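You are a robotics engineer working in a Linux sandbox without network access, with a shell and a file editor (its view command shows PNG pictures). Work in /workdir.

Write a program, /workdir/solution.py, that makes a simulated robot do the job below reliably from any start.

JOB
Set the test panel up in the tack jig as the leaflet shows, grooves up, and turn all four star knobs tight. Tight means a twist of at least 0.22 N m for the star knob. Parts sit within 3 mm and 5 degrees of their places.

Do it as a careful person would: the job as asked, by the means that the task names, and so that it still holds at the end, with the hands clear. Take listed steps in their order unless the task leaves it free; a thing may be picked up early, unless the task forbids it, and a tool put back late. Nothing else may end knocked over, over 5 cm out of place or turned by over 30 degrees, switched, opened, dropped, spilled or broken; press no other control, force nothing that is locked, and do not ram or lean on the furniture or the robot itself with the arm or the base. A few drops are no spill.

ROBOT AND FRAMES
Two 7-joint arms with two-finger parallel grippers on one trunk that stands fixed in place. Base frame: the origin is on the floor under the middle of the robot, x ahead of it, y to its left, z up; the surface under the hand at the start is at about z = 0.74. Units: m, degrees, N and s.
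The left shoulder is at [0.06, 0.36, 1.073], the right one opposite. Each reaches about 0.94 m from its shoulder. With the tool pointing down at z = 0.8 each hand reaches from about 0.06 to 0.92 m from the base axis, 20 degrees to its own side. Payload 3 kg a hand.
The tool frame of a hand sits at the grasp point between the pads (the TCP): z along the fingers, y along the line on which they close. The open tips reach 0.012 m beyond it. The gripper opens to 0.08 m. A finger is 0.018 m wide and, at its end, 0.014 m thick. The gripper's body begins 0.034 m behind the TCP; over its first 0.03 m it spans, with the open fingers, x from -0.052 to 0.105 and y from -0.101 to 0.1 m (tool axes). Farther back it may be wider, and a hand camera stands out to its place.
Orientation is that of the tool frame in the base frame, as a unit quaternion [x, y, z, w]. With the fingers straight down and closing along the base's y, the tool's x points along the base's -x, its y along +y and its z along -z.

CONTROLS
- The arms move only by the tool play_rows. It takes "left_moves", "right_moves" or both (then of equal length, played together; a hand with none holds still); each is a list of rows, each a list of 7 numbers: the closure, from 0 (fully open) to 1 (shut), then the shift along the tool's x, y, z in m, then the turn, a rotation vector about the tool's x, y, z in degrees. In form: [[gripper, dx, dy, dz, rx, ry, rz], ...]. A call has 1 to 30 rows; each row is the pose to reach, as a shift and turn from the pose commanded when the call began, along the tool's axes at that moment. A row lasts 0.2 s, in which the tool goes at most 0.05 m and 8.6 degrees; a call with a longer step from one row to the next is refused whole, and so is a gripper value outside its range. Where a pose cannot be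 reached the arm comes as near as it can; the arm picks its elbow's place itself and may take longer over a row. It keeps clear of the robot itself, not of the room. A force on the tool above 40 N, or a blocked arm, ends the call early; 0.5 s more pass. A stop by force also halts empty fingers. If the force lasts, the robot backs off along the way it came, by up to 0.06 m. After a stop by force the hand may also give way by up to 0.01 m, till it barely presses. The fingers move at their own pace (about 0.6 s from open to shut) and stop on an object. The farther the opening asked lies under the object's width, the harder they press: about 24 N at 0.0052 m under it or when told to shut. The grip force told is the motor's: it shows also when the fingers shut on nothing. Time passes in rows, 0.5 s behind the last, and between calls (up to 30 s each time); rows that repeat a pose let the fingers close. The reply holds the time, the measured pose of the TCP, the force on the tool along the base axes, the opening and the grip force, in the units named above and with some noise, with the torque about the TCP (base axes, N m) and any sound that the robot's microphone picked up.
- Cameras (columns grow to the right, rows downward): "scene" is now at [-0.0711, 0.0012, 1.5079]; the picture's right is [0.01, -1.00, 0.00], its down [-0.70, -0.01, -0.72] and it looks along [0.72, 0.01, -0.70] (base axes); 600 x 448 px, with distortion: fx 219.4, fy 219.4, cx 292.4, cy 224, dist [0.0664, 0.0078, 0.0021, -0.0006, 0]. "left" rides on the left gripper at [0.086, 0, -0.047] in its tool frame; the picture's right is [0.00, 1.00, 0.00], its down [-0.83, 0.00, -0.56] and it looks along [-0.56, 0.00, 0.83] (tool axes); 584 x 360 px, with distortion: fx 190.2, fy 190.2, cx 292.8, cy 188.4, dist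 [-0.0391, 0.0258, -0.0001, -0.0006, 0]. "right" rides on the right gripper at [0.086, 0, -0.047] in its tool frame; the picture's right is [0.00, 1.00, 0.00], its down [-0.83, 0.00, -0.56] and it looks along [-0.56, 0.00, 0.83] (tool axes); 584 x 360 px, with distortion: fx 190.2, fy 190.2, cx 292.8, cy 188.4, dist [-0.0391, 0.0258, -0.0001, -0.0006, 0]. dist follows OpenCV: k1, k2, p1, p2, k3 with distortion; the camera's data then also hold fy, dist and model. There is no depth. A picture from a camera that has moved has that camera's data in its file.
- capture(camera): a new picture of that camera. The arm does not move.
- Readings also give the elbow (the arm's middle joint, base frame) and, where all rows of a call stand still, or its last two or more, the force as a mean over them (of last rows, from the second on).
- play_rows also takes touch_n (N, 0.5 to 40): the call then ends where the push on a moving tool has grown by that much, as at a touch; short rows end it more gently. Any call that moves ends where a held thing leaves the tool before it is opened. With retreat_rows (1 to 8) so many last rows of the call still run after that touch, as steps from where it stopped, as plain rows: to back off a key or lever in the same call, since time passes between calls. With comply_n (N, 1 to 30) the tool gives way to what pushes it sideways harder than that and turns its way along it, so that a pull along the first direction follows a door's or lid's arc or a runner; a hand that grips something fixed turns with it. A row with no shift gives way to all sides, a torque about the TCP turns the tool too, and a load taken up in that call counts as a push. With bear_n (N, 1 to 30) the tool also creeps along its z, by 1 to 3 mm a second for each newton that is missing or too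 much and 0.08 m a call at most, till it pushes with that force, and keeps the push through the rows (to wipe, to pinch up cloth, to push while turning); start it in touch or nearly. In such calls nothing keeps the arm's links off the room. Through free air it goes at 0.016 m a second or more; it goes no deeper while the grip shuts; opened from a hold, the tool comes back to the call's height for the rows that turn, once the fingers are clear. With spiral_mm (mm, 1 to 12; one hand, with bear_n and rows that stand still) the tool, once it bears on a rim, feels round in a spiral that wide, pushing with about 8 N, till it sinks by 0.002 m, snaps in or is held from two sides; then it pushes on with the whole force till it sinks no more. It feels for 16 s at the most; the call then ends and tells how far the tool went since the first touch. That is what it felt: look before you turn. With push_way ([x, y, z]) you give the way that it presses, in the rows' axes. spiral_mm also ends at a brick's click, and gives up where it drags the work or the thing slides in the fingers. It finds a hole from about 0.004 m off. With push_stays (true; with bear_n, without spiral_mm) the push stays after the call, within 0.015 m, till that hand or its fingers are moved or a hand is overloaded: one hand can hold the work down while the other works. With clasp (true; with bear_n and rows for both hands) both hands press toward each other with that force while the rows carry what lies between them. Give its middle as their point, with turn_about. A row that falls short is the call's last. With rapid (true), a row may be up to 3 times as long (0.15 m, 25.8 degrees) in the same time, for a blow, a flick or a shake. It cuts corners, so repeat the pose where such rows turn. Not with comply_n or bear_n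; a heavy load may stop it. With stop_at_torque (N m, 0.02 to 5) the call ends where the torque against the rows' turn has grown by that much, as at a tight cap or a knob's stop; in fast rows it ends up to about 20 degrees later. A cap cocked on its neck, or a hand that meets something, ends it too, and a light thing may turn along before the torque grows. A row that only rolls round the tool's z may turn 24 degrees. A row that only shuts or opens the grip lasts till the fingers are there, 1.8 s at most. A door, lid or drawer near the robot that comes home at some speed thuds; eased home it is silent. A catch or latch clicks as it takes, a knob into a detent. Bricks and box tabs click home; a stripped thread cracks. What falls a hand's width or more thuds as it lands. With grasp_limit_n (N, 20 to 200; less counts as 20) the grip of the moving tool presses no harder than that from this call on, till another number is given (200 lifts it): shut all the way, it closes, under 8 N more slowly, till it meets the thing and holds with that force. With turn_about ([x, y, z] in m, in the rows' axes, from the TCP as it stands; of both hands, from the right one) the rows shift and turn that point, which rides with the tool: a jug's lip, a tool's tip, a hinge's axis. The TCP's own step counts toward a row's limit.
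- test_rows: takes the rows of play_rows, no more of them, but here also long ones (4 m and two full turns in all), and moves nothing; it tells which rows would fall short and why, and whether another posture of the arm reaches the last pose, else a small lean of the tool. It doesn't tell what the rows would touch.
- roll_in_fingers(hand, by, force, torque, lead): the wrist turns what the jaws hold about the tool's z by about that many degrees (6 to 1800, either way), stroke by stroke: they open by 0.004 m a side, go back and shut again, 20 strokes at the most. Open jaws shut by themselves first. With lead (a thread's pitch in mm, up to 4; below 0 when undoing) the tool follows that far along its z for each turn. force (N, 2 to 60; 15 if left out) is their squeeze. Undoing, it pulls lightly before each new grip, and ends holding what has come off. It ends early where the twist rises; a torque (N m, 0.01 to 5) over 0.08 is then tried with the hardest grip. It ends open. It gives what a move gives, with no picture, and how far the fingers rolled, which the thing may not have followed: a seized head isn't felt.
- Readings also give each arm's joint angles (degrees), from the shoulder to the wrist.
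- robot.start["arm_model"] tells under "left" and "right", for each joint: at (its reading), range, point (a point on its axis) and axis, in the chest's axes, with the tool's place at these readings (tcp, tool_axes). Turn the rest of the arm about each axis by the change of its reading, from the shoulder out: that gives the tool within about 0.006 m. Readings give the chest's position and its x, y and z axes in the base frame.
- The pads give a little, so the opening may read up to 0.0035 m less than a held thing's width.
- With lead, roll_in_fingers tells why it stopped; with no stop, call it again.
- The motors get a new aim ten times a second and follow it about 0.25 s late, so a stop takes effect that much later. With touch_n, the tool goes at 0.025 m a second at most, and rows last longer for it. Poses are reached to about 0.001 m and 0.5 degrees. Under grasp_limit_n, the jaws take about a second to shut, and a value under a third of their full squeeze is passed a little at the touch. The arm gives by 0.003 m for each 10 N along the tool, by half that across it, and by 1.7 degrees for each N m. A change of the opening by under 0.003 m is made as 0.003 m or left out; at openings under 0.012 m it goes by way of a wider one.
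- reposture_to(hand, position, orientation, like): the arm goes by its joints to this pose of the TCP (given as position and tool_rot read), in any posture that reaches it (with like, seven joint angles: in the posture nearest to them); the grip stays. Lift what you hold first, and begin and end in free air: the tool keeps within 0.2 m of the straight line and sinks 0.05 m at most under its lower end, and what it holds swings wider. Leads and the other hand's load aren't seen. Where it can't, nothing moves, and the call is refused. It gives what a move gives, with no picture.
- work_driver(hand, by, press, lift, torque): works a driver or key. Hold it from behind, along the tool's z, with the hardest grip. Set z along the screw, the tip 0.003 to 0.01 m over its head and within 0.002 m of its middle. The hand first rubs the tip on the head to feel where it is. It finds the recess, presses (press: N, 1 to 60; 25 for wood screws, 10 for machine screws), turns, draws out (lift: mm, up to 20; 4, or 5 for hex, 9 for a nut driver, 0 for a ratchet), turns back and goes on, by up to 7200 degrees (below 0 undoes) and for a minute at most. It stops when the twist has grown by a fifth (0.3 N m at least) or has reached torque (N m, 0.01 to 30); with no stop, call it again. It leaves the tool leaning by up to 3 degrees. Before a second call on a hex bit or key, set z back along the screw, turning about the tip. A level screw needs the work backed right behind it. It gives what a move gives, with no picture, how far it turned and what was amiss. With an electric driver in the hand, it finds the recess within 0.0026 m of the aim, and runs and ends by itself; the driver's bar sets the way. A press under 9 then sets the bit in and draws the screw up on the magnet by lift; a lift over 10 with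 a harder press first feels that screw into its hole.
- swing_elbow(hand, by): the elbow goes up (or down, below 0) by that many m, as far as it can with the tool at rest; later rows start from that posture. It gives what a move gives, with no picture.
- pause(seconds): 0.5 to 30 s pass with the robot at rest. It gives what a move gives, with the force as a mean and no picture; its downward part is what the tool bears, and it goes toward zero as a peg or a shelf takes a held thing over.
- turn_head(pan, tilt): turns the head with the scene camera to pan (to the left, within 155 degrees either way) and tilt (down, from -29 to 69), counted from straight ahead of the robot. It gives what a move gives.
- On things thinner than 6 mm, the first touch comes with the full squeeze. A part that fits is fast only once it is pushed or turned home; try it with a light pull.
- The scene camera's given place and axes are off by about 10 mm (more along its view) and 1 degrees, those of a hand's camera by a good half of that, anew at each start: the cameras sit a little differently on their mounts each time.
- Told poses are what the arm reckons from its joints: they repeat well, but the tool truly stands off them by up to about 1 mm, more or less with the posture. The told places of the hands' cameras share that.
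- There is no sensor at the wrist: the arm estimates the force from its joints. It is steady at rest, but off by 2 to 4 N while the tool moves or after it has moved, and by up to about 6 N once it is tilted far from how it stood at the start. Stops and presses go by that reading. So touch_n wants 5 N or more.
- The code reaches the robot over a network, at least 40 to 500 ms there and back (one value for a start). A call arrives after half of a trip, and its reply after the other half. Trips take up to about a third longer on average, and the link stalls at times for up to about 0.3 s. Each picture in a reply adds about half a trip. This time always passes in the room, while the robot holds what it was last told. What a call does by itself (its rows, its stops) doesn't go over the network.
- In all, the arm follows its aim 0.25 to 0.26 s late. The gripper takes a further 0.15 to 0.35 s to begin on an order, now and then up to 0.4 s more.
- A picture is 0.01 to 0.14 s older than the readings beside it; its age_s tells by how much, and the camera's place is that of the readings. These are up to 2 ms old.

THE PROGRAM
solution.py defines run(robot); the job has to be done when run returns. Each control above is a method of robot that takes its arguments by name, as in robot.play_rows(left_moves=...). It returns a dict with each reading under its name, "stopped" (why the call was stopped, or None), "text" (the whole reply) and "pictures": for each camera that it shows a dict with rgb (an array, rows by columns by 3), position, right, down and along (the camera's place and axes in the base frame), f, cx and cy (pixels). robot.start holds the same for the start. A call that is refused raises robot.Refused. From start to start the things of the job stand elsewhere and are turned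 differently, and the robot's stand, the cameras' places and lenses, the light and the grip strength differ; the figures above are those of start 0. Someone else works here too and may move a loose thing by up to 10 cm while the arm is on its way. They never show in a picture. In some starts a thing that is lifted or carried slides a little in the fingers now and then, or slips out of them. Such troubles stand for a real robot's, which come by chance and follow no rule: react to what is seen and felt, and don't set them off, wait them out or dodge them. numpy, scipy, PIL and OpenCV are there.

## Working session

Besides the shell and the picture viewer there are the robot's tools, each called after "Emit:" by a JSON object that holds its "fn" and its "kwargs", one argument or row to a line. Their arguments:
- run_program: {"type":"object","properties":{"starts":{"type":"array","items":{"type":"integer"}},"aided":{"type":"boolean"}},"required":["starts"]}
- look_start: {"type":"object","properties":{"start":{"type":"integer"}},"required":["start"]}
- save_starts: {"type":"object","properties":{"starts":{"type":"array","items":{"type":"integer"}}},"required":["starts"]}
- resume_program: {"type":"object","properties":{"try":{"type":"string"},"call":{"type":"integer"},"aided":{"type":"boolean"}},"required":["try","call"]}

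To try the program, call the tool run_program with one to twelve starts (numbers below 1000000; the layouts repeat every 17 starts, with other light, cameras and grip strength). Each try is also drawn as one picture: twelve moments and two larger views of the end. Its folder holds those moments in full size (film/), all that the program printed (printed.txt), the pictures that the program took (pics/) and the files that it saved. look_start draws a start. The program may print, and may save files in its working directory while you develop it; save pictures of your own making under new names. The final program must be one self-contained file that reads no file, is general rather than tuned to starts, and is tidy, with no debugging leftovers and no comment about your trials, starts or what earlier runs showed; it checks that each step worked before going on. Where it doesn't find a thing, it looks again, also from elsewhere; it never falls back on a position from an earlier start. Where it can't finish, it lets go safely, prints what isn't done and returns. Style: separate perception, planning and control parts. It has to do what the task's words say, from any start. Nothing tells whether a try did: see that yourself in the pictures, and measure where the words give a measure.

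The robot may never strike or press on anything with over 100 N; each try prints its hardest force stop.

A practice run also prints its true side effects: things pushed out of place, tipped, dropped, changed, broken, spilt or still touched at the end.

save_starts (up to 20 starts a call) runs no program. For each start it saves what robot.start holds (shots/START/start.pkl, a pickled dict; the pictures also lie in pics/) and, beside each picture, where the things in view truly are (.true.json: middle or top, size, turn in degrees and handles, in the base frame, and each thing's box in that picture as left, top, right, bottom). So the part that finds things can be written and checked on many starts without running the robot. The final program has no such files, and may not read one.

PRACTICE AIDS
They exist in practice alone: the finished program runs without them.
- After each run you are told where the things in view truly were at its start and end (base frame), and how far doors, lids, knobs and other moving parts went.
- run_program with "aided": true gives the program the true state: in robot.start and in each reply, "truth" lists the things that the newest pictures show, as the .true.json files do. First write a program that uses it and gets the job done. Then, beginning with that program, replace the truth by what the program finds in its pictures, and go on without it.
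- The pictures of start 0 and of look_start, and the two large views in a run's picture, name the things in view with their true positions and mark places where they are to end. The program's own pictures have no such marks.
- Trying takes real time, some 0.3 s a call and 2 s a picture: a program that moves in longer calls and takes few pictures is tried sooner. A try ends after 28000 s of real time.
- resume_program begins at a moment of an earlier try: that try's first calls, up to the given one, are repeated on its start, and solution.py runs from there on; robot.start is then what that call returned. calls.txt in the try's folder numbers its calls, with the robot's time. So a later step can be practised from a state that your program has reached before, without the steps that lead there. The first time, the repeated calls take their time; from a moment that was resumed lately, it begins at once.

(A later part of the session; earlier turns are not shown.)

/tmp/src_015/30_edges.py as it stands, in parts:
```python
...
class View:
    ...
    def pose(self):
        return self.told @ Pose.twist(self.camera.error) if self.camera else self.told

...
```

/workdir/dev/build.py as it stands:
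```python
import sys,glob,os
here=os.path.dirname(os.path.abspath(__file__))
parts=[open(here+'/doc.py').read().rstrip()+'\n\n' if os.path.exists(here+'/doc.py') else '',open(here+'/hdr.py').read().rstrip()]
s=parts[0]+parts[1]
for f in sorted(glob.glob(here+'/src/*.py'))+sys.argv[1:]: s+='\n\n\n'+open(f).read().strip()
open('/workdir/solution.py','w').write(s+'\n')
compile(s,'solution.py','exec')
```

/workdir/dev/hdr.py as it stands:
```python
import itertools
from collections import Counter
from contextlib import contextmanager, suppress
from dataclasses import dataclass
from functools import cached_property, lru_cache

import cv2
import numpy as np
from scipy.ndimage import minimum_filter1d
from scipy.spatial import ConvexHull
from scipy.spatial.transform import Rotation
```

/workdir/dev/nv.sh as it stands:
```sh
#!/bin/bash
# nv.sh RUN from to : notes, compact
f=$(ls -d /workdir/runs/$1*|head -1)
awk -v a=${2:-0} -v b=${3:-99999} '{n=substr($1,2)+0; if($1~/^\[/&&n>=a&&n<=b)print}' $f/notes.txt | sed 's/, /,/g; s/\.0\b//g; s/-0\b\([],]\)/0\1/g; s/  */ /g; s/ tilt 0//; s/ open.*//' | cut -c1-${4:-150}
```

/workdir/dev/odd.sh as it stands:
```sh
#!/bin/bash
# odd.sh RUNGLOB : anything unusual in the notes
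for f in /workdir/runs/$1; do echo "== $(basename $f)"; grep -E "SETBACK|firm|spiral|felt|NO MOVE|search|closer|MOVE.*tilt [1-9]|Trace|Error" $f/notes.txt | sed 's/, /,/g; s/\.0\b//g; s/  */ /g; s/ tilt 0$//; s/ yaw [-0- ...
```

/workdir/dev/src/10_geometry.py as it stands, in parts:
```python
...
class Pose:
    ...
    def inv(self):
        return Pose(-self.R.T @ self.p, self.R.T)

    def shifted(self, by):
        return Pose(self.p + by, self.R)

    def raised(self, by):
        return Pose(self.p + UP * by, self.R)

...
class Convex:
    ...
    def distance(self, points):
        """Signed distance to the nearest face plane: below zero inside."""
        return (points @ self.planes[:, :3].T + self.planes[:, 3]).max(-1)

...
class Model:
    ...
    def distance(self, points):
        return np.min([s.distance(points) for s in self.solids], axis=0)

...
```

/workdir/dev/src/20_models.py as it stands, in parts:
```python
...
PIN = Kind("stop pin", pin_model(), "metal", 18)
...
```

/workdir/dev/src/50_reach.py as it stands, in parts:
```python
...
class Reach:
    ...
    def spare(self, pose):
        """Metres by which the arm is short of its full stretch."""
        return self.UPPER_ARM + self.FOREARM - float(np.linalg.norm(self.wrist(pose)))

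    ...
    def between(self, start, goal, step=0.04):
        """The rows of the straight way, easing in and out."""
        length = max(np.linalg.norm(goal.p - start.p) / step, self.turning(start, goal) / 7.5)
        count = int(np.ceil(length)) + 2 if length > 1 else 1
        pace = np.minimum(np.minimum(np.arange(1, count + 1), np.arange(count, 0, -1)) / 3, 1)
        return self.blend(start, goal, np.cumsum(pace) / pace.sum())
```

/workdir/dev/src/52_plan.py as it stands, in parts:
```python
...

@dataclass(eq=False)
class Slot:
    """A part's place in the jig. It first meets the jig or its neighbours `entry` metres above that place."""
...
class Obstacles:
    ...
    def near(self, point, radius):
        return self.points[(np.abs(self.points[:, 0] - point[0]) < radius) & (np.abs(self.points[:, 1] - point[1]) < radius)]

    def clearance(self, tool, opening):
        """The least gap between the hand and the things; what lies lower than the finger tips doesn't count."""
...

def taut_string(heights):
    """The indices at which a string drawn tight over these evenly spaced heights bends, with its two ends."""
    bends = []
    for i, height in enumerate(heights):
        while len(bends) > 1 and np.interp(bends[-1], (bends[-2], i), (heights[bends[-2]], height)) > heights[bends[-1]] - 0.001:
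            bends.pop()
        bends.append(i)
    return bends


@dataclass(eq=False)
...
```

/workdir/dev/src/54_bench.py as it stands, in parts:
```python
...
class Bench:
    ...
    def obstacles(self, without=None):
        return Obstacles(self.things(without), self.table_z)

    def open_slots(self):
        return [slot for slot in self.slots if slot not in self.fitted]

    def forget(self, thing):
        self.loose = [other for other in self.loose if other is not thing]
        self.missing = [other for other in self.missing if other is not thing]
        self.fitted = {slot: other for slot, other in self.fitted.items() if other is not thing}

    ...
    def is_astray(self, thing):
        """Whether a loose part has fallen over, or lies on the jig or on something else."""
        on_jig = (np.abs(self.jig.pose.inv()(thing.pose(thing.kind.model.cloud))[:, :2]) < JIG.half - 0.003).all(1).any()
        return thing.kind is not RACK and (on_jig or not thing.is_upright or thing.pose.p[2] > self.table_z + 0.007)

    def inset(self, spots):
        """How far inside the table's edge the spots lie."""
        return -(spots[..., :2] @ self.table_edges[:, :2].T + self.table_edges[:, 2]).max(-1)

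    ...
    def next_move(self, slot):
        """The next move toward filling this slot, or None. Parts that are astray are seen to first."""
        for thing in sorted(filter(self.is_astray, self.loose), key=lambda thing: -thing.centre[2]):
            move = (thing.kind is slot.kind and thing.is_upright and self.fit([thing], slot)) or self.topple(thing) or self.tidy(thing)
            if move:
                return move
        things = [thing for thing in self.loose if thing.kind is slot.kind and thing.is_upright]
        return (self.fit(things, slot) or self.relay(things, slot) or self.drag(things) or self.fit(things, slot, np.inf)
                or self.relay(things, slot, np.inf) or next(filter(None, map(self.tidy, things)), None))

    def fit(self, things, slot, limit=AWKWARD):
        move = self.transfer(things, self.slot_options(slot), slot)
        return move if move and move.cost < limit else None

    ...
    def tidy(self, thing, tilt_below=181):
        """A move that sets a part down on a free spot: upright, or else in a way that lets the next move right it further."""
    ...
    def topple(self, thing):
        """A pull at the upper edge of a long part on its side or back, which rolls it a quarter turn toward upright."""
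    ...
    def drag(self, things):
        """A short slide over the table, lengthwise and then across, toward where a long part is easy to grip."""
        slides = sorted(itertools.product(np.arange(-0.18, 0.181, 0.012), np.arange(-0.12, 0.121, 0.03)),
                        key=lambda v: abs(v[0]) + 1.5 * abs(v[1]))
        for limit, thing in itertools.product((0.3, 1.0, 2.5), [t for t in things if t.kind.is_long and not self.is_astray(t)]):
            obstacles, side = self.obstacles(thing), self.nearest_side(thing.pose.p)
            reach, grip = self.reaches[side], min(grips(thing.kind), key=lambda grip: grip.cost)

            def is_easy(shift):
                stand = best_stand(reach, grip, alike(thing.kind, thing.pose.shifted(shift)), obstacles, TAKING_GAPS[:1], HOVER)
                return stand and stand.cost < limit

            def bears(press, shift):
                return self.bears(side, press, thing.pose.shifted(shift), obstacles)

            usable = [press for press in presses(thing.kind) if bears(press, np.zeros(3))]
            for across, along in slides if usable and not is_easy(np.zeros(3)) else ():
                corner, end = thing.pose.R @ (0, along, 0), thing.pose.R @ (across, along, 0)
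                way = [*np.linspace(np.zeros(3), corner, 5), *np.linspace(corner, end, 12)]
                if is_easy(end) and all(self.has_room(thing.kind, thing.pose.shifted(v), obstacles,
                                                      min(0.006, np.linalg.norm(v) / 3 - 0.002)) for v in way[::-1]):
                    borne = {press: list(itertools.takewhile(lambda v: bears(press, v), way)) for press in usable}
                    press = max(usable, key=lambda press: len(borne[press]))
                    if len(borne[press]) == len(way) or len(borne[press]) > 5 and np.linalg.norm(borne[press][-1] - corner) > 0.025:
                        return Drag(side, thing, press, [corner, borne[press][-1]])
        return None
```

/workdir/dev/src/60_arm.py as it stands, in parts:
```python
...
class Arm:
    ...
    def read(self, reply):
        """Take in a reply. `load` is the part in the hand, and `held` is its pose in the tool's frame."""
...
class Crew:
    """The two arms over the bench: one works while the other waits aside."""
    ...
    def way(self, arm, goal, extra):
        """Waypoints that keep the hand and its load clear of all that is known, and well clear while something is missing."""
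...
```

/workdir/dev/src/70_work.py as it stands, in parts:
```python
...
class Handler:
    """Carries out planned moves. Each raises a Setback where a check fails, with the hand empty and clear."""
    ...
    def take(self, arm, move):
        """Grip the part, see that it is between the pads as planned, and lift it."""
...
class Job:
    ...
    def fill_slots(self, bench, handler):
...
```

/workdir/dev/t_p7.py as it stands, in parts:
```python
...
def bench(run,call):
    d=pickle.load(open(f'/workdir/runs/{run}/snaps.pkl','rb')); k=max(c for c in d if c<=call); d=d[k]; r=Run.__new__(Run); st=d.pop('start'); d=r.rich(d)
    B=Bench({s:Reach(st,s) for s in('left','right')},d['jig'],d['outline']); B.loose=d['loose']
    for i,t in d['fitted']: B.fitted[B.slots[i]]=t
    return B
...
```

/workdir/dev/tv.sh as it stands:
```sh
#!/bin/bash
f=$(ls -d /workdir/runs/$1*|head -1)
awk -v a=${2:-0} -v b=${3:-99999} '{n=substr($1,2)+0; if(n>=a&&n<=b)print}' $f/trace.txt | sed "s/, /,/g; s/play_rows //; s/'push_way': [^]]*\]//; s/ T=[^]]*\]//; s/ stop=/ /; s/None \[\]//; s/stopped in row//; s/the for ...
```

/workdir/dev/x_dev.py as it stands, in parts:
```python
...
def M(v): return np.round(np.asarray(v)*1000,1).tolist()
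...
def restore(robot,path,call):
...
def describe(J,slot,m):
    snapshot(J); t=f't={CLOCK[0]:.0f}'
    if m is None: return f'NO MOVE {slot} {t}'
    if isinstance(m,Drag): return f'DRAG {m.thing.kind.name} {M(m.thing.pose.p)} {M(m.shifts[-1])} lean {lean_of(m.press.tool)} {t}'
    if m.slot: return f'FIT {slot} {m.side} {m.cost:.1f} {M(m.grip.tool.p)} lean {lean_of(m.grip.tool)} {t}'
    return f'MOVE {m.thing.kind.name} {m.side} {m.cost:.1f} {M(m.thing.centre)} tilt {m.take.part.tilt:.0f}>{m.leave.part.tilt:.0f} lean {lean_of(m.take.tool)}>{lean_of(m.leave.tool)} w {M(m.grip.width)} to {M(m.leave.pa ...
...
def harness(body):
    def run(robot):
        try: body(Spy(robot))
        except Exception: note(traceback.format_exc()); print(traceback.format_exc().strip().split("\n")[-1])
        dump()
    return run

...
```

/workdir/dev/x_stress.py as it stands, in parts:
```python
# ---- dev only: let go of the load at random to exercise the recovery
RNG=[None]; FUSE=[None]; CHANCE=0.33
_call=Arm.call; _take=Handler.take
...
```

```bash
cd /workdir/dev; python - <<'E'
p='src/54_bench.py'; s=open(p).read()
s=s.replace("""            move = (thing.kind is slot.kind and thing.is_upright and self.fit([thing], slot)) or self.topple(thing) or self.tidy(thing)
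""","""            move = thing.kind is slot.kind and thing.is_upright and self.fit([thing], slot)
            move = move or self.topple(thing) or self.tidy(thing) or self.drag([thing])
""")
s=s.replace("[t for t in things if t.kind.is_long and not self.is_astray(t)]","[t for t in things if t.kind.is_long and t.is_upright]")
s=s.replace('"""A short slide over the table, lengthwise and then across, toward where a long part is easy to grip."""','"""A short slide, lengthwise and then across, toward where a long part is easy to grip."""')
open(p,'w').write(s)
E
cat > x_exp.py <<'E'
def body(robot):
    J=restore(robot,'/workdir/runs/028_start44/snaps.pkl',810)
    B=J.scout.bench; B.slots[:]=B.slots[:15]
    J.fill_slots(B,Handler(J.crew,J.scout))
run=harness(body)
E
python build.py x_dev.py x_exp.py; python - <<'E'
from t_p7 import *
B=bench('028_start44',810); print([str(s) for s in B.slots].index('the near clamp bar'))
t0=time.time(); print(describe(B.open_slots()[0],B.next_move(B.open_slots()[0])),time.time()-t0)
E
```

```text
14
DRAG clamp bar [716.9, 32.3, 796.9] [36.0, -0.9, 0.0] lean 0 4.853424310684204
```

Emit:
{"fn": "resume_program", "kwargs": {
  "try": "028_start44",
  "call": 810,
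  "aided": true
}}

```text
start 44: the program ran to its end; ended at 2292 s after 22 calls; force stops 1, the hardest at 40 N; side effects: none; picture: runs/029_start44/film.png
truly, at the start (base frame, m): stop pin middle [0.771, -0.146, 0.77], turned -94.0 degrees; stop pin middle [0.767, -0.197, 0.77], turned -94.0 degrees; stop pin middle [0.763, -0.249, 0.77], turned -94.0 degrees; stop pin middle [0.759, -0.301, 0.77], turned -94.0 degrees; backing bar middle [0.58, 0.323, 0.747], turned -100.0 degrees; sill plank middle [0.898, 0.308, 0.759], turned -84.0 degrees; clamp bar middle [0.821, -0.275, 0.746], turned -90.0 degrees; backing bar middle [0.646, 0.388, 0.747], turned -93.0 degrees; sill plank middle [0.712, 0.319, 0.759], turned 86.0 degrees; clamp bar middle [0.91, -0.193, 0.746], turned -86.0 degrees; middle plank middle [0.801, 0.306, 0.751], turned -80.0 degrees; run-off tab middle [0.583, -0.062, 0.758], turned -121.0 degrees; run-off tab middle [0.621, -0.225, 0.758], turned -78.0 degrees; run-off tab middle [0.595, -0.28, 0.758], turned -93.0 degrees; run-off tab middle [0.616, -0.365, 0.758], turned -55.0 degrees; star knob middle [0.657, -0.155, 0.753], turned -29.0 degrees
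truly, at the end (base frame, m): stop pin middle [0.67, 0.0, 0.768], turned 30.0 degrees; stop pin middle [0.67, 0.1, 0.768], turned 27.0 degrees; stop pin middle [0.84, 0.0, 0.768], turned 35.0 degrees; sill plank middle [0.804, 0.049, 0.794], turned -90.0 degrees; clamp bar middle [0.817, 0.05, 0.819], turned -90.0 degrees; sill plank middle [0.708, 0.051, 0.794], turned 89.0 degrees; clamp bar middle [0.694, 0.051, 0.819], turned -90.0 degrees; middle plank middle [0.757, 0.049, 0.786], turned -90.0 degrees; run-off tab middle [0.777, 0.146, 0.778], turned 90.0 degrees; run-off tab middle [0.733, 0.146, 0.778], turned 90.0 degrees; run-off tab middle [0.733, -0.046, 0.778], turned -90.0 degrees; run-off tab middle [0.777, -0.046, 0.778], turned 90.0 degrees; star knob middle [0.655, -0.157, 0.753], turned -28.0 degrees; star knob middle [0.683, -0.233, 0.753], turned -3.0 degrees; star knob middle [0.686, -0.304, 0.753], turned 18.0 degrees; star knob middle [0.683, -0.411, 0.753], turned -2.0 degrees
```

```bash
cd /workdir/dev; ./nv.sh 029 0 9999 130; ./tv.sh 029 0 9999 150 | head -8
```

```text
[810] DRAG clamp bar [716.9,32.3,796.9] [36,-0.9,0] lean 0 t=0
[813] sight 0.92 [-0.1,-0.1,0] [0,0,0.1] true [0.2,-0.2,0.1] yaw 0.3 tilt 180
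[818] dragged 0.88 [-2.7,1.6,0] [0,0,7.3]
[818] FIT the near clamp bar left 0.5 [0,0.8,15.4] lean 10 t=2264
[820] sight 0.95 [-0.1,0,0] [0,0,0.1] true [0.1,-1.3,0.1] yaw -0.1 tilt 180
[827] slide -0.2 0.89
[827] held [-0.6,0.2,-0.1] [0,0,0] true [-0.6,-0.5,0.9] yaw -0 tilt 179
[829] lower [0.6,0,0.1] [-0.9 0.4 -2.3]
[832] sits the near clamp bar 1 0.94 [0.8,0.5,0] [0,0,0] true [0.5,1,0] yaw 0 tilt 180
[811] t=2252.2 left n=24 p=[727.0,31.9,874.4] F=[-0.6,0.0,0.4] open=0.0601 grip=0.0 j=[14,46,16,82,-15,49,-21] 
[812] t=2255.3 left n=12 p=[716.8,31.8,871.1] F=[-1.0,-0.1,-1.1] open=0.0601 grip=0.0 j=[20,47,8,79,-7,55,29] 
[814] t=2257.5 left n=4 p=[717.2,32.0,829.1] F=[-0.3,1.1,-0.7] open=0.0601 grip=0.0 j=[21,50,8,78,-7,52,29] 
[815] t=2259.7 left n=7 {'touch_n': 7} p=[717.3,32.0,821.2] F=[-2.5,0.8,1.3] open=0.0601 grip=0.0 j=[21,51,7,78,-8,51,29]  7 (left): touch
[816] t=2262.3 left n=11 {'bear_n': 18,} p=[747.5,29.6,820.8] F=[-2.8,1.7,0.0] open=0.0601 grip=0.3 j=[21,58,7,67,-7,56,28]  10 (left): the force on t
[817] t=2264.5 left n=7 p=[746.8,29.5,870.9] F=[-1.8,-0.2,-1.0] open=0.0601 grip=0.0 j=[21,53,7,68,-7,60,28] 
[819] t=2269.9 left n=19 p=[744.1,30.0,896.6] F=[-2.0,1.0,-2.5] open=0.0378 grip=0.1 j=[19,56,16,57,-22,75,-48] 
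[821] t=2271.9 left n=4 p=[745.1,30.4,852.2] F=[-2.1,-0.9,-0.6] open=0.0378 grip=0.0 j=[19,60,15,57,-23,71,-47] 
```

```bash
cd /workdir/dev; python build.py x_dev.py
```

```text
(no output)
```

Emit:
{"fn": "run_program", "kwargs": {
  "starts": [47,48,49,50,51,52],
  "aided": true
}}

```text
start 47: the program ran to its end; ended at 2118 s after 631 calls; force stops 0; side effects: none; picture: runs/030_start47/film.png
truly, at the start (base frame, m): stop pin middle [0.762, -0.15, 0.77], turned -84.0 degrees; stop pin middle [0.768, -0.202, 0.77], turned -84.0 degrees; stop pin middle [0.774, -0.254, 0.77], turned -84.0 degrees; stop pin middle [0.779, -0.305, 0.77], turned -84.0 degrees; backing bar middle [0.576, 0.34, 0.747], turned -80.0 degrees; sill plank middle [0.91, 0.35, 0.759], turned -76.0 degrees; clamp bar middle [0.839, -0.258, 0.746], turned -90.0 degrees; backing bar middle [0.632, 0.362, 0.747], turned -83.0 degrees; sill plank middle [0.714, 0.371, 0.759], turned 92.0 degrees; clamp bar middle [0.91, -0.289, 0.746], turned -98.0 degrees; middle plank middle [0.802, 0.318, 0.751], turned -87.0 degrees; run-off tab middle [0.594, -0.106, 0.758], turned -115.0 degrees; run-off tab middle [0.589, -0.21, 0.758], turned -66.0 degrees; run-off tab middle [0.563, -0.307, 0.758], turned -81.0 degrees; run-off tab middle [0.62, -0.413, 0.758], turned -63.0 degrees; star knob middle [0.607, -0.037, 0.753], turned 2.0 degrees
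truly, at the end (base frame, m): stop pin middle [0.84, 0.1, 0.768], turned -109.0 degrees; stop pin middle [0.671, 0.1, 0.768], turned 36.0 degrees; stop pin middle [0.839, 0.0, 0.768], turned 15.0 degrees; stop pin middle [0.67, 0.0, 0.768], turned 52.0 degrees; sill plank middle [0.803, 0.051, 0.794], turned -90.0 degrees; clamp bar middle [0.816, 0.05, 0.819], turned 90.0 degrees; sill plank middle [0.707, 0.049, 0.794], turned 90.0 degrees; clamp bar middle [0.693, 0.049, 0.819], turned -90.0 degrees; middle plank middle [0.754, 0.05, 0.786], turned -90.0 degrees; run-off tab middle [0.777, 0.146, 0.778], turned 90.0 degrees; run-off tab middle [0.733, 0.146, 0.778], turned 90.0 degrees; run-off tab middle [0.733, -0.046, 0.779], turned -90.0 degrees; run-off tab middle [0.777, -0.046, 0.778], turned 90.0 degrees; star knob middle [0.816, 0.15, 0.838], turned -143.0 degrees; star knob middle [0.694, 0.15, 0.838], turned -77.0 degrees; star knob middle [0.694, -0.05, 0.838], turned 0.0 degrees
Setback: the clamp bar isn't between the pads as it should be
The panel is set up and all four knobs are tight.

start 48: the program ran to its end; ended at 1965 s after 640 calls; force stops 0; side effects: none; picture: runs/030_start48/film.png
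truly, at the start (base frame, m): stop pin middle [0.777, -0.182, 0.77], turned -94.0 degrees; stop pin middle [0.774, -0.233, 0.77], turned -94.0 degrees; stop pin middle [0.771, -0.285, 0.77], turned -94.0 degrees; stop pin middle [0.767, -0.337, 0.77], turned -94.0 degrees; backing bar middle [0.562, 0.25, 0.747], turned -91.0 degrees; sill plank middle [0.877, 0.336, 0.759], turned -103.0 degrees; clamp bar middle [0.838, -0.254, 0.746], turned -87.0 degrees; backing bar middle [0.638, 0.323, 0.747], turned -98.0 degrees; sill plank middle [0.702, 0.322, 0.759], turned 90.0 degrees; clamp bar middle [0.928, -0.217, 0.746], turned -81.0 degrees; middle plank middle [0.779, 0.346, 0.751], turned -92.0 degrees; run-off tab middle [0.614, -0.168, 0.758], turned -98.0 degrees; run-off tab middle [0.594, -0.241, 0.758], turned -93.0 degrees; run-off tab middle [0.615, -0.301, 0.758], turned -92.0 degrees; run-off tab middle [0.575, -0.373, 0.758], turned -89.0 degrees; star knob middle [0.592, -0.036, 0.753], turned -6.0 degrees
truly, at the end (base frame, m): stop pin middle [0.84, 0.1, 0.768], turned -112.0 degrees; stop pin middle [0.67, 0.0, 0.768], turned 21.0 degrees; stop pin middle [0.839, 0.0, 0.768], turned 27.0 degrees; stop pin middle [0.67, 0.1, 0.768], turned 33.0 degrees; sill plank middle [0.801, 0.05, 0.794], turned -90.0 degrees; clamp bar middle [0.816, 0.05, 0.819], turned 90.0 degrees; sill plank middle [0.707, 0.049, 0.794], turned 90.0 degrees; clamp bar middle [0.693, 0.049, 0.819], turned -90.0 degrees; middle plank middle [0.754, 0.049, 0.786], turned 90.0 degrees; run-off tab middle [0.777, 0.146, 0.778], turned -90.0 degrees; run-off tab middle [0.733, 0.145, 0.778], turned 90.0 degrees; run-off tab middle [0.733, -0.046, 0.778], turned -90.0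 degrees; run-off tab middle [0.777, -0.046, 0.778], turned 90.0 degrees; star knob middle [0.816, 0.15, 0.838], turned -22.0 degrees; star knob middle [0.816, -0.05, 0.838], turned -60.0 degrees; star knob middle [0.694, -0.05, 0.838], turned 1.0 degrees
Setback: the grip missed the run-off tab
The panel is set up and all four knobs are tight.

start 49: the program ran to its end; ended at 1884 s after 620 calls; force stops 0; side effects: none; picture: runs/030_start49/film.png
truly, at the start (base frame, m): stop pin middle [0.761, -0.138, 0.77], turned -97.0 degrees; stop pin middle [0.755, -0.19, 0.77], turned -97.0 degrees; stop pin middle [0.749, -0.241, 0.77], turned -97.0 degrees; stop pin middle [0.743, -0.293, 0.77], turned -97.0 degrees; backing bar middle [0.576, 0.225, 0.747], turned -88.0 degrees; sill plank middle [0.914, 0.375, 0.759], turned -111.0 degrees; clamp bar middle [0.833, -0.249, 0.746], turned -90.0 degrees; backing bar middle [0.636, 0.304, 0.747], turned -96.0 degrees; sill plank middle [0.697, 0.334, 0.759], turned 90.0 degrees; clamp bar middle [0.9, -0.287, 0.746], turned -79.0 degrees; middle plank middle [0.792, 0.352, 0.751], turned -77.0 degrees; run-off tab middle [0.606, -0.06, 0.758], turned -77.0 degrees; run-off tab middle [0.577, -0.184, 0.758], turned -89.0 degrees; run-off tab middle [0.607, -0.265, 0.758], turned -94.0 degrees; run-off tab middle [0.588, -0.334, 0.758], turned -113.0 degrees; star knob middle [0.584, -0.128, 0.753], turned -17.0 degrees
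truly, at the end (base frame, m): stop pin middle [0.839, 0.1, 0.768], turned -79.0 degrees; stop pin middle [0.671, 0.0, 0.768], turned 14.0 degrees; stop pin middle [0.84, 0.0, 0.768], turned 14.0 degrees; stop pin middle [0.67, 0.1, 0.768], turned 32.0 degrees; sill plank middle [0.803, 0.049, 0.794], turned -90.0 degrees; clamp bar middle [0.816, 0.051, 0.819], turned 90.0 degrees; sill plank middle [0.708, 0.051, 0.794], turned 90.0 degrees; clamp bar middle [0.693, 0.05, 0.819], turned -90.0 degrees; middle plank middle [0.755, 0.051, 0.786], turned -90.0 degrees; run-off tab middle [0.777, 0.146, 0.778], turned 90.0 degrees; run-off tab middle [0.733, 0.146, 0.778], turned 90.0 degrees; run-off tab middle [0.777, -0.046, 0.778], turned 90.0 degrees; run-off tab middle [0.733, -0.045, 0.778], turned -90.0 degrees; star knob middle [0.816, 0.15, 0.838], turned -82.0 degrees; star knob middle [0.694, 0.15, 0.838], turned -81.0 degrees; star knob middle [0.694, -0.05, 0.838], turned 0.0 degrees
The panel is set up and all four knobs are tight.

start 50: the program ran to its end; ended at 2082 s after 677 calls; force stops 0; side effects: none; picture: runs/030_start50/film.png
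truly, at the start (base frame, m): stop pin middle [0.746, -0.162, 0.77], turned -83.0 degrees; stop pin middle [0.752, -0.213, 0.77], turned -83.0 degrees; stop pin middle [0.759, -0.265, 0.77], turned -83.0 degrees; stop pin middle [0.765, -0.316, 0.77], turned -83.0 degrees; backing bar middle [0.586, 0.291, 0.747], turned -90.0 degrees; sill plank middle [0.907, 0.369, 0.759], turned -74.0 degrees; clamp bar middle [0.837, -0.276, 0.746], turned -87.0 degrees; backing bar middle [0.627, 0.303, 0.747], turned -92.0 degrees; sill plank middle [0.698, 0.293, 0.759], turned 84.0 degrees; clamp bar middle [0.906, -0.226, 0.746], turned -84.0 degrees; middle plank middle [0.797, 0.347, 0.751], turned -98.0 degrees; run-off tab middle [0.566, -0.101, 0.758], turned -91.0 degrees; run-off tab middle [0.605, -0.158, 0.758], turned -127.0 degrees; run-off tab middle [0.567, -0.242, 0.758], turned -95.0 degrees; run-off tab middle [0.614, -0.355, 0.758], turned -112.0 degrees; star knob middle [0.668, -0.166, 0.753], turned -5.0 degrees
truly, at the end (base frame, m): stop pin middle [0.839, 0.1, 0.768], turned -49.0 degrees; stop pin middle [0.67, 0.1, 0.768], turned 37.0 degrees; stop pin middle [0.671, 0.0, 0.768], turned 40.0 degrees; stop pin middle [0.839, 0.0, 0.768], turned 34.0 degrees; sill plank middle [0.802, 0.05, 0.794], turned -90.0 degrees; clamp bar middle [0.816, 0.05, 0.819], turned -90.0 degrees; sill plank middle [0.707, 0.049, 0.794], turned 90.0 degrees; clamp bar middle [0.693, 0.051, 0.819], turned -90.0 degrees; middle plank middle [0.755, 0.049, 0.786], turned -90.0 degrees; run-off tab middle [0.777, 0.146, 0.778], turned -90.0 degrees; run-off tab middle [0.733, -0.046, 0.779], turned 90.0 degrees; run-off tab middle [0.733, 0.146, 0.778], turned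 90.0 degrees; run-off tab middle [0.777, -0.046, 0.778], turned 90.0 degrees; star knob middle [0.816, 0.15, 0.838], turned -77.0 degrees; star knob middle [0.694, 0.15, 0.838], turned -76.0 degrees; star knob middle [0.694, -0.05, 0.838], turned 0.0 degrees
Setback: the far left run-off tab doesn't sit right
The panel is set up and all four knobs are tight.

start 51: the program ran to its end; ended at 1830 s after 599 calls; force stops 0; side effects: none; picture: runs/030_start51/film.png
truly, at the start (base frame, m): stop pin middle [0.743, -0.17, 0.77], turned -82.0 degrees; stop pin middle [0.75, -0.221, 0.77], turned -82.0 degrees; stop pin middle [0.758, -0.273, 0.77], turned -82.0 degrees; stop pin middle [0.765, -0.324, 0.77], turned -82.0 degrees; backing bar middle [0.571, 0.332, 0.747], turned -81.0 degrees; sill plank middle [0.893, 0.319, 0.759], turned -104.0 degrees; clamp bar middle [0.82, -0.27, 0.746], turned -93.0 degrees; backing bar middle [0.618, 0.307, 0.747], turned -91.0 degrees; sill plank middle [0.677, 0.298, 0.759], turned 96.0 degrees; clamp bar middle [0.927, -0.268, 0.746], turned -84.0 degrees; middle plank middle [0.797, 0.366, 0.751], turned -94.0 degrees; run-off tab middle [0.591, -0.084, 0.758], turned -72.0 degrees; run-off tab middle [0.563, -0.179, 0.758], turned -92.0 degrees; run-off tab middle [0.587, -0.27, 0.758], turned -86.0 degrees; run-off tab middle [0.621, -0.331, 0.758], turned -94.0 degrees; star knob middle [0.642, -0.153, 0.753], turned -8.0 degrees
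truly, at the end (base frame, m): stop pin middle [0.839, 0.1, 0.768], turned -46.0 degrees; stop pin middle [0.839, 0.0, 0.768], turned 31.0 degrees; stop pin middle [0.671, 0.1, 0.768], turned 44.0 degrees; stop pin middle [0.671, 0.0, 0.768], turned 44.0 degrees; sill plank middle [0.802, 0.051, 0.794], turned -90.0 degrees; clamp bar middle [0.816, 0.051, 0.819], turned 90.0 degrees; sill plank middle [0.707, 0.05, 0.794], turned 90.0 degrees; clamp bar middle [0.693, 0.05, 0.819], turned -90.0 degrees; middle plank middle [0.755, 0.049, 0.786], turned -90.0 degrees; run-off tab middle [0.777, 0.146, 0.778], turned -90.0 degrees; run-off tab middle [0.733, 0.146, 0.778], turned -90.0 degrees; run-off tab middle [0.777, -0.046, 0.778], turned 90.0 degrees; run-off tab middle [0.733, -0.046, 0.778], turned -90.0 degrees; star knob middle [0.816, 0.15, 0.838], turned -76.0 degrees; star knob middle [0.816, -0.05, 0.838], turned -60.0 degrees; star knob middle [0.694, -0.05, 0.838], turned 0.0 degrees
The panel is set up and all four knobs are tight.

start 52: the program ran to its end; ended at 2138 s after 703 calls; force stops 0; side effects: none; picture: runs/030_start52/film.png
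truly, at the start (base frame, m): stop pin middle [0.735, -0.222, 0.77], turned -81.0 degrees; stop pin middle [0.744, -0.273, 0.77], turned -81.0 degrees; stop pin middle [0.752, -0.324, 0.77], turned -81.0 degrees; stop pin middle [0.76, -0.376, 0.77], turned -81.0 degrees; backing bar middle [0.585, 0.33, 0.747], turned -96.0 degrees; sill plank middle [0.907, 0.375, 0.759], turned -103.0 degrees; clamp bar middle [0.832, -0.289, 0.746], turned -92.0 degrees; backing bar middle [0.633, 0.34, 0.747], turned -90.0 degrees; sill plank middle [0.691, 0.313, 0.759], turned 95.0 degrees; clamp bar middle [0.901, -0.299, 0.746], turned -80.0 degrees; middle plank middle [0.768, 0.3, 0.751], turned -88.0 degrees; run-off tab middle [0.605, -0.125, 0.758], turned -100.0 degrees; run-off tab middle [0.573, -0.201, 0.758], turned -106.0 degrees; run-off tab middle [0.623, -0.238, 0.758], turned -77.0 degrees; run-off tab middle [0.595, -0.362, 0.758], turned -97.0 degrees; star knob middle [0.572, -0.071, 0.753], turned 9.0 degrees
truly, at the end (base frame, m): stop pin middle [0.839, 0.1, 0.768], turned -106.0 degrees; stop pin middle [0.671, 0.0, 0.768], turned 44.0 degrees; stop pin middle [0.839, 0.0, 0.768], turned 42.0 degrees; stop pin middle [0.671, 0.1, 0.768], turned 57.0 degrees; sill plank middle [0.802, 0.05, 0.794], turned -90.0 degrees; clamp bar middle [0.816, 0.049, 0.819], turned 90.0 degrees; sill plank middle [0.707, 0.049, 0.794], turned 90.0 degrees; clamp bar middle [0.694, 0.05, 0.819], turned -90.0 degrees; middle plank middle [0.755, 0.049, 0.786], turned 90.0 degrees; run-off tab middle [0.777, 0.145, 0.778], turned 90.0 degrees; run-off tab middle [0.733, 0.145, 0.778], turned 90.0 degrees; run-off tab middle [0.777, -0.046, 0.778], turned 90.0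 degrees; run-off tab middle [0.733, -0.046, 0.778], turned -90.0 degrees; star knob middle [0.816, 0.15, 0.838], turned -18.0 degrees; star knob middle [0.693, 0.15, 0.838], turned -69.0 degrees; star knob middle [0.816, -0.05, 0.838], turned -60.0 degrees
Setback: the sill plank slipped out of the fingers
Setback: the stop pin slipped out of the fingers
Setback: the fingers didn't get down beside the clamp bar
Setback: the star knob came off its stud
The panel is set up and all four knobs are tight.
```

```bash
cd /workdir/dev; ./odd.sh '030*' 130; ./nv.sh 030_start50 0 9999 | grep -B12 -A3 "doesn't sit" | cut -c1-130
```

```text
== 030_start47
[91] firm [0.7,0.4,-1] [ 0. -0.1 6. ]
[121] firm [-0.6,-0.3,0.6] [0.3 1.9 2.7]
[300] SETBACK the clamp bar isn't between the pads as it should be
[308] search clamp bar [831.5,-373.9,746.7] at [834.7,-355.5,746.7] 0 0.64 true [0.3,0.5,-0.7]
== 030_start48
[63] firm [0.8,-0.1,3.6] [-0.5 3.1 -0.3]
[64] spiral [-0.9,1.4,-1.3] [-1.7 2. -0.3] : it sank and bears again,or is
[92] firm [0.1,0.2,0.8] [-0.3 3.2 7.8]
[104] SETBACK the grip missed the run-off tab
[112] search run-off tab [574.4,-372.6,758.5] at [560.5,-454,758.5] 0 0.56 true [-0.5,0,-0.5]
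[120] closer run-off tab [560.5,-454,758.5] at [560.4,-454.2,758.5] 0 0.53 true [-0.4,0.2,-0.5]
[146] firm [0.2,-0.1,0.8] [-5.1 -0.2 7.5]
[304] firm [-0.2,0.1,-1.2] [-1.1 -1.4 1.6]
[328] firm [0.5,-0.1,11.6] [-0.6 -1.4 -2.1]
[329] spiral [-0.9,-0.4,1.1] [ 0.4 0.4 -0.8] ): it sank and bears again,or i
== 030_start49
[85] firm [-0.1,0.2,4.4] [-0.8 1.6 2.3]
[86] spiral [-3.9,0.2,0.3] [-0.8 1.6 0.9] : it sank and bears again,or is
[101] firm [-0.1,0.1,4.4] [-1.8 0.2 0.4]
[102] spiral [-4.7,1.1,0.1] [ 1. -0.3 3.3] : it sank and bears again,or is
[132] firm [0.4,-0,-0.4] [-1.3 -1.4 5.9]
[219] firm [-0.3,-0.1,-2.2] [ 0.4 -2.9 1.6]
[249] firm [-0.2,0.1,-2.3] [ 0.2 -0.3 2. ]
[279] firm [-0.1,-0,12.3] [-0.9 0.9 -1.1]
[280] spiral [-1.8,0.5,11.1] [ 1.8 1.8 -2.3] : it sank and bears again,or is
[285] firm [0.1,-0.1,5.9] [-0.3 0.3 -1.5]
[286] spiral [-1.3,0.6,0.7] [-0.1 -0.1 0.4] : it sank and bears again,or is
== 030_start50
[89] SETBACK the far left run-off tab doesn't sit right
[97] search run-off tab [777.1,144.9,778.1] at [768.9,145.3,776.7] 104 0.25 true [1.1,0.7,0.3] tilt 104
[97] MOVE run-off tab left 1.3 [768.9,145.3,776.7] tilt 104>90 lean -9>5 w 30 to [701.1,453.4,752.6] t=215
[116] search run-off tab [692.6,468.9,752.6] at [692.6,468.9,752.6] 90 0.45 true [-0.6,1.1,0.4] tilt 90
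[116] MOVE run-off tab left 2.8 [692.6,468.9,752.6] tilt 90>15 lean -20>55 w 30 to [661.9,469.6,743] t=272
[135] search run-off tab [659.7,465.8,760.9] at [662.2,471.3,758.1] 0 0.53 true [0.8,0.7,-0.1]
[146] firm [0.1,0.2,2.4] [ 1. 0.1 -1.1]
[190] firm [0,0.5,4.6] [-0.6 1.5 1.4]
[191] spiral [-1.5,-0.4,0.6] [1.7 0.9 1.7] ): it sank and bears again,or i
[207] firm [0.5,-0,-0.3] [-1. 2.4 4.9]
[363] firm [0.3,0,5.1] [ 1. -0.1 -4.5]
[364] spiral [-0.2,1.4,0.5] [-0.2 0.2 -0.8] ): it sank and bears again,or i
== 030_start51
== 030_start52
[84] firm [-0.1,0.4,-0.4] [-0.2 2.2 4.4]
[114] firm [0,0.2,0.9] [-6.1 -1.4 5. ]
[156] SETBACK the sill plank slipped out of the fingers
[164] search sill plank [726,256.2,823.1] at [709.7,272.3,757.7] 0 0.56 true [0.3,0.7,1.3]
[238] SETBACK the stop pin slipped out of the fingers
[246] search stop pin [743.2,-272.4,788.3] at [743.8,-272.8,768.2] 0 0.31 true [-0.8,-0.2,1.8]
[314] SETBACK the fingers didn't get down beside the clamp bar
[322] search clamp bar [554.7,109,744.7] at [584.4,196.6,744.7] 0 0.68 true [0.6,0.4,1.3]
[330] closer clamp bar [584.4,196.6,744.7] at [584.6,196.4,744.7] 0 0.61 true [0.4,0.6,1.3]
[441] felt 4.4
[450] SETBACK the star knob came off its stud
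[458] search star knob [694.4,-49,844.6] at [692,-37.4,836.7] 0 0.22 true [125,187.4,2.3]
[53] sight 0.66 [-0.5,0.4,0] [0,0,0.3] true [0.6,0.2,-0.1] yaw 0.3
[61] slide -0.1 0.82
[61] held [1.1,0.3,0.2] [0,0,0.1] true [0.2,0.2,1] yaw 0.3
[63] lower [0.7,0.6,1.2] [-0.8 -0.5 -2.3]
[66] sits the near backing bar 1 0.91 [0,1,0] [0,0,0] true [0,0,-0.5] yaw 0
[66] FIT the far left run-off tab left 0.2 [0.6,0,35.4] lean 10 t=148
[68] sight 0.79 [-1.6,1.1,0] [0,0,0.3] true [0.6,-0.1,-0.1] yaw 0.4
[75] slide 13.5
[75] held [-2.3,0,13.3] [0,0,0] true [-14.7,1.2,8.8] yaw -2.7 tilt 60
[77] lower [0.3,-0.6,-2.4] [ 1.3 -1.5 3.3]
[80] sits the far left run-off tab 1 0.41 [5.5,-0.8,0] [0,0,-0.5] true [-7,0,-1.5] yaw -1 tilt 104
[88] sits the far left run-off tab 4 0.17 [2.2,0.1,0] [0,0,-0.5] true [-7,0,-1.5] yaw -1 tilt 104
[89] SETBACK the far left run-off tab doesn't sit right
[97] search run-off tab [777.1,144.9,778.1] at [768.9,145.3,776.7] 104 0.25 true [1.1,0.7,0.3] yaw 2.3 tilt 104
[97] sits the far backing bar 4 0.75 [-0.3,-0.1,0] [0,0,0.1] true [0,0,-0.5] yaw 0
[97] sits the near backing bar 4 0.74 [-0.6,-0.1,0] [0,0,-0.1] true [0,0,-0.5] yaw 0
```

```bash
cd /workdir/dev; ./tv.sh 030_start50 72 77 150; ./nv.sh 030_start49 74 105 120; ./tv.sh 030_start49 81 83 150; cat > t_r2.py <<'E'
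# replay the route of a FIT at a snapshot and give true clearances of the load
from t_p7 import *
class A: pass
B=bench(sys.argv[1],int(sys.argv[2])); C=Crew.__new__(Crew); C.bench=B
slot=B.open_slots()[0]; m=B.next_move(slot)
a=A(); a.reach=B.reaches[m.side]; a.opening=m.grip.width; a.load=m.thing; a.held=m.grip.tool.inv(); a.aim=m.take.tool.raised(0.02)
goal=m.leave.tool.raised(slot.entry+0.008) if m.slot else m.leave.tool.raised(0.012)
w=C.way(a,goal,0); s=a.aim; ob=B.obstacles(m.thing)
for g in [*w,goal]:
    rows=a.reach.between(s,g,0.025); s=g
    print(M(g.p),round(g.yaw),len(rows),[round(m.thing.kind.model.distance((r@a.held).inv()(ob.near(r.p,0.15))).min()*1000) for r in rows])
E
python t_r2.py 030_start50 66
```

```text
[72] t=162.1 left n=5 p=[565.8,-100.3,795.3] F=[0.1,-0.5,-2.9] open=0.0295 grip=24.6 j=[35,49,7,86,1,54,38] 
[73] t=168.3 left n=24 p=[737.5,98.7,817.2] F=[0.0,-0.7,-1.6] open=0.0295 grip=23.8 j=[1,51,26,86,-32,44,-107] 
[74] t=170.7 left n=9 p=[777.3,144.5,808.7] F=[-0.2,-0.2,0.7] open=0.0295 grip=23.6 j=[-5,56,29,82,-39,43,-142] 
[76] t=173.1 left n=5 p=[776.6,145.0,817.7] F=[1.1,-0.8,-1.6] open=0.0295 grip=24.4 j=[-6,55,29,82,-39,43,-142] 
[77] t=175.2 left n=7 {'touch_n': 7} p=[776.4,144.6,806.6] F=[1.3,-1.5,3.3] open=0.0295 grip=24.4 j=[-5,56,29,82,-39,42,-142] 
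[75] sight 0.75 [0.2,-1.6,0] [0,0,0.1] true [-0.7,-0.4,-0.9] yaw -0.2
[82] slide -0.5
[82] held [0,0,0] [0,0,0] true [-0.7,-0.1,0] yaw 0.4
[84] lower [-0.2,0.4,4.3] [-0.6 0.8 0.7]
[85] firm [-0.1,0.2,4.4] [-0.8 1.6 2.3]
[86] spiral [-3.9,0.2,0.3] [-0.8 1.6 0.9] : it sank and bears again,or is
[89] sits the far left run-off tab 1 0.67 [0,-0.8,0] [0,0,0] true [0,0,-0.5] yaw 0
[89] FIT the near left run-off tab left 0.6 [0.8,0,41.4] lean 10 t=208
[91] sight 0.81 [-0.2,0.5,0] [0,0,-0.9] true [-0.9,-0.7,-0.9] yaw -0.1
[98] slide -2
[98] held [0,0,0] [0,0,0] true [0.5,0.3,-0.6] yaw -0.1 tilt 1
[100] lower [-0.7,0.3,4.8] [-0.8 0.3 0.6]
[101] firm [-0.1,0.1,4.4] [-1.8 0.2 0.4]
[102] spiral [-4.7,1.1,0.1] [ 1. -0.3 3.3] : it sank and bears again,or is
[105] sits the near left run-off tab 1 0.58 [0.5,1,0] [0,0,0.4] true [0,0,-0.5] yaw 0
[105] FIT the far right run-off tab right 0.1 [0.6,0,35.4] lean 10 t=248
[81] t=191.3 left n=11 p=[777.7,146.4,809.7] F=[-0.5,0.9,-0.4] open=0.0297 grip=21.4 j=[-7,56,30,82,-42,43,-141] 
[83] t=193.6 left n=5 p=[777.1,146.3,804.7] F=[1.5,1.3,0.3] open=0.0297 grip=20.1 j=[-7,57,30,82,-42,42,-140] 
[567.5, -102.1, 795.0] -2 1 [24]
[776.5, 144.9, 822.0] 180 29 [24, 26, 31, 27, 20, 13, 8, 7, 7, 6, 7, 8, 6, 1, -2, -1, -1, 0, 2, 2, 3, 4, 5, 7, 8, 10, 11, 12, 12]
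[776.5, 144.9, 808.0] 180 1 [6]
```

```bash
cd /workdir/dev; python - <<'E'
p='src/52_plan.py'; s=open(p).read()
a=s.index("def taut_string"); b=s.index("@dataclass(eq=False)\nclass Stand")
s=s[:a]+'''def taut_string(heights):
    """The indices at which a string drawn tight over these evenly spaced heights bends, with its two ends."""
    excess = heights - np.linspace(heights[0], heights[-1], len(heights))
    bend = int(excess.argmax())
    if excess[bend] < 0.001:
        return [0, len(heights) - 1]
    return taut_string(heights[:bend + 1]) + [bend + i for i in taut_string(heights[bend:])[1:]]


'''+s[b:]
open(p,'w').write(s)
E
python build.py x_dev.py; cat > t_r3.py <<'E'
# dry run of whole jobs: the true least clearance of load and hand on each carry
from t_p7 import *
from multiprocessing import Pool
class A: pass
def job(run):
    B=bench(run,45); C=Crew.__new__(Crew); C.bench=B; out=[]
    while B.open_slots():
        slot=B.open_slots()[0]; m=B.next_move(slot)
        if isinstance(m,Transfer):
            a=A(); a.reach=B.reaches[m.side]; a.opening=m.grip.width; a.load=m.thing; a.held=m.grip.tool.inv(); a.aim=m.take.tool.raised(0.02)
            if m.slot:
                early=(B.jig.pose.inv()@m.leave.part).p[2]-slot.place.p[2]; goal=m.leave.tool.raised(slot.entry-early+0.008+0.04*(slot.kind is PIN))
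            else: goal=m.leave.tool.raised(0.012)
            w=C.way(a,goal,0); rows=[]; s=a.aim; ob=B.obstacles(m.thing)
            for g in w: rows+=a.reach.between(s,g,0.01); s=g
            rows=[r for r in rows if np.linalg.norm((r.p-a.aim.p)[:2])>0.004]
            c=min(m.thing.kind.model.distance((r@a.held).inv()(ob.near(r.p,0.15))).min(initial=1) for r in rows)
            h=min(ob.clearance(r,a.opening) for r in rows)
            f=np.array([(r@a.held)(m.thing.kind.model.corners)[:,2].min()-B.table_z for r in rows])
            out.append((round(c*1000),round(h*1000),run[-2:],str(slot)[4:],bool(m.slot),len(w),round(f.mean()*1000),round(min(a.reach.spare(r) for r in rows)*1000),round(min(B.inset(r.p) for r in rows)*1000)))
        if isinstance(m,Drag): m.thing.pose=m.thing.pose.shifted(m.shifts[-1])
        elif m.slot: B.forget(m.thing); m.thing.pose=B.jig.pose@slot.place; B.fitted[slot]=m.thing
        else: m.thing.pose=m.leave.part
    return out
if __name__=='__main__':
    with Pool(2) as p: R=sum(p.map(job,[os.path.basename(d) for d in sorted(glob.glob('/workdir/runs/'+sys.argv[1]))],1),[])
    print(len(R))
    for k in (0,1,7,8): print(*sorted(R,key=lambda r:r[k])[:4],sep='\n'); print()
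    print('stops',max(r[5] for r in R),'mean fall',np.mean([r[6] for r in R]))
E
time python t_r3.py '030*'
```

```text
123
(10, 9, '48', 'far clamp bar', False, 11, 34, 24, 25)
(10, 11, '49', 'far left run-off tab', True, 5, 43, 90, 79)
(10, 16, '49', 'near left run-off tab', True, 8, 42, 45, 45)
(10, 9, '49', 'far clamp bar', False, 11, 49, 15, 53)

(11, 8, '52', 'far left run-off tab', True, 5, 43, 57, 64)
(11, 9, '47', 'far clamp bar', False, 12, 33, 26, 25)
(12, 9, '48', 'near backing bar', True, 7, 48, 36, 88)
(10, 9, '48', 'far clamp bar', False, 11, 34, 24, 25)

(11, 49, '48', 'far sill plank', True, 7, 68, 8, 225)
(11, 49, '47', 'far sill plank', True, 6, 56, 9, 224)
(11, 49, '49', 'far sill plank', True, 6, 62, 9, 212)
(11, 13, '50', 'far clamp bar', True, 5, 76, 9, 29)

(10, 9, '51', 'far clamp bar', False, 11, 43, 28, 24)
(11, 10, '52', 'far clamp bar', False, 5, 40, 36, 24)
(11, 9, '47', 'far clamp bar', False, 12, 33, 26, 25)
(10, 9, '48', 'far clamp bar', False, 11, 34, 24, 25)

stops 12 mean fall 64.83739837398375
real	1m4.427s
user	2m2.017s
sys	0m0.210s
```

```bash
cd /workdir/dev; ./nv.sh 030_start52 428 480 120 | grep -v "sits\|review"; ./tv.sh 030_start52 436 450 130
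```

```text
[428] FIT the near right star knob right 0 [0,0,25] lean 0 t=1366
[430] sight 0.74 [1,-0.3,0] [0,0,-0.8] true [157.2,555.3,87.3] yaw -25.2
[436] slide 9
[436] held [-0.1,0,9] [0,0,0] true [123.8,204.7,-8.4] yaw 29.3
[438] lower [0.2,-2.1,2.9] [-3.2 2.6 -2.3]
[441] felt 4.4
[443] slide 3
[443] held [0,0,3] [0,0,0] true [127.9,198.3,-9.2] yaw 29
[445] lower [0.7,-0.1,0.3] [-1. 0.4 -1. ]
[446] roll 150 the grip shut on nothing [0,1,-3.6]
[450] SETBACK the star knob came off its stud
[458] search star knob [694.4,-49,844.6] at [692,-37.4,836.7] 0 0.22 true [125,187.4,2.3] yaw -0.9
[458] FIT the near right star knob left 0 [0,0,25] lean 0 t=1446
[462] sight 0.6 [0.2,-0.3,0] [0,0,0.3] true [125.3,187.6,2.3] yaw -1.2
[468] slide -0.5
[468] held [0,0,0] [0,0,0] true [123.6,201.5,-15.3] yaw 28.8
[470] lower [0.2,0.4,0.2] [-0.1 0.1 -1.3]
[471] roll 1080 [0.2,-0.2,-2.5]
[473] roll 1800 [-0.4,0.5,-6.2]
[476] pull 0 [-0.5 0.5 -1. ] 0.0338
[437] t=1384.7 right n=2 p=[693.1,-54.5,867.7] F=[-6.1,-9.1,-1.2] open=0.0334 grip=41.3 j=[17,42,11,89,-10,51,-28] 
[438] t=1386.1 right n=5 {'touch_n': 7} p=[693.3,-53.0,867.6] F=[-3.2,2.6,-2.3] open=0.0334 grip=40.3 j=[17,42,11,89,-10,51,-28]  
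[439] t=1387.3 right n=3 p=[693.4,-53.3,871.5] F=[-1.9,1.8,-2.1] open=0.0334 grip=41.0 j=[17,41,11,89,-10,52,-28] 
[440] t=1388.9 right n=5 p=[688.6,-48.4,873.4] F=[-2.7,2.1,-1.5] open=0.0334 grip=40.7 j=[17,41,12,90,-10,51,-28] 
[441] t=1390.4 right n=7 {'touch_n': 7} p=[688.7,-48.5,871.6] F=[-0.4,0.8,-2.2] open=0.0334 grip=40.3 j=[17,41,12,90,-10,51,-28]  
[442] t=1392.2 right n=6 p=[689.4,-48.6,876.2] F=[-3.1,0.6,-3.3] open=0.0334 grip=40.5 j=[17,40,12,89,-10,51,-28] 
[444] t=1393.8 right n=2 p=[693.6,-50.0,876.6] F=[-2.0,-0.3,-3.0] open=0.0334 grip=40.7 j=[16,41,12,89,-10,51,-28] 
[445] t=1395.8 right n=6 {'touch_n': 7} p=[694.0,-49.6,872.4] F=[-1.0,0.4,-1.0] open=0.0334 grip=40.9 j=[16,41,12,89,-10,51,-28]  
[446] t=1420.2 roll_in_fingers right n=0 {'hand': 'right','by': 1800.0,'force': 15,'torque': 0.35,'lead': 1.25} p=[694.0,-48.6,868
[447] t=1421.2 right n=2 p=[694.0,-48.6,868.8] F=[-0.8,-1.8,-0.6] open=0.0 grip=0.0 j=[12,43,18,88,-15,52,-55] 
[448] t=1422.8 right n=2 p=[694.0,-48.6,868.8] F=[-0.8,-1.7,-0.7] open=0.0502 grip=0.1 j=[12,43,18,88,-15,52,-55] 
[449] t=1425.0 right n=8 p=[694.0,-48.7,928.7] F=[-1.0,1.1,-1.6] open=0.0502 grip=0.1 j=[11,38,19,87,-14,57,-56] 
[450] t=1426.6 right n=5 p=[693.7,-48.5,968.6] F=[-1.5,2.1,-2.7] open=0.0502 grip=0.1 j=[11,35,20,86,-12,62,-57] 
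```

```bash
cd /workdir/dev; sed -i 's/CHANCE=0.33/CHANCE=0.25/; s/^SEED=0/SEED=1/' x_stress.py; python build.py x_dev.py x_stress.py; cp -r src old/src_031
```

```text
(no output)
```

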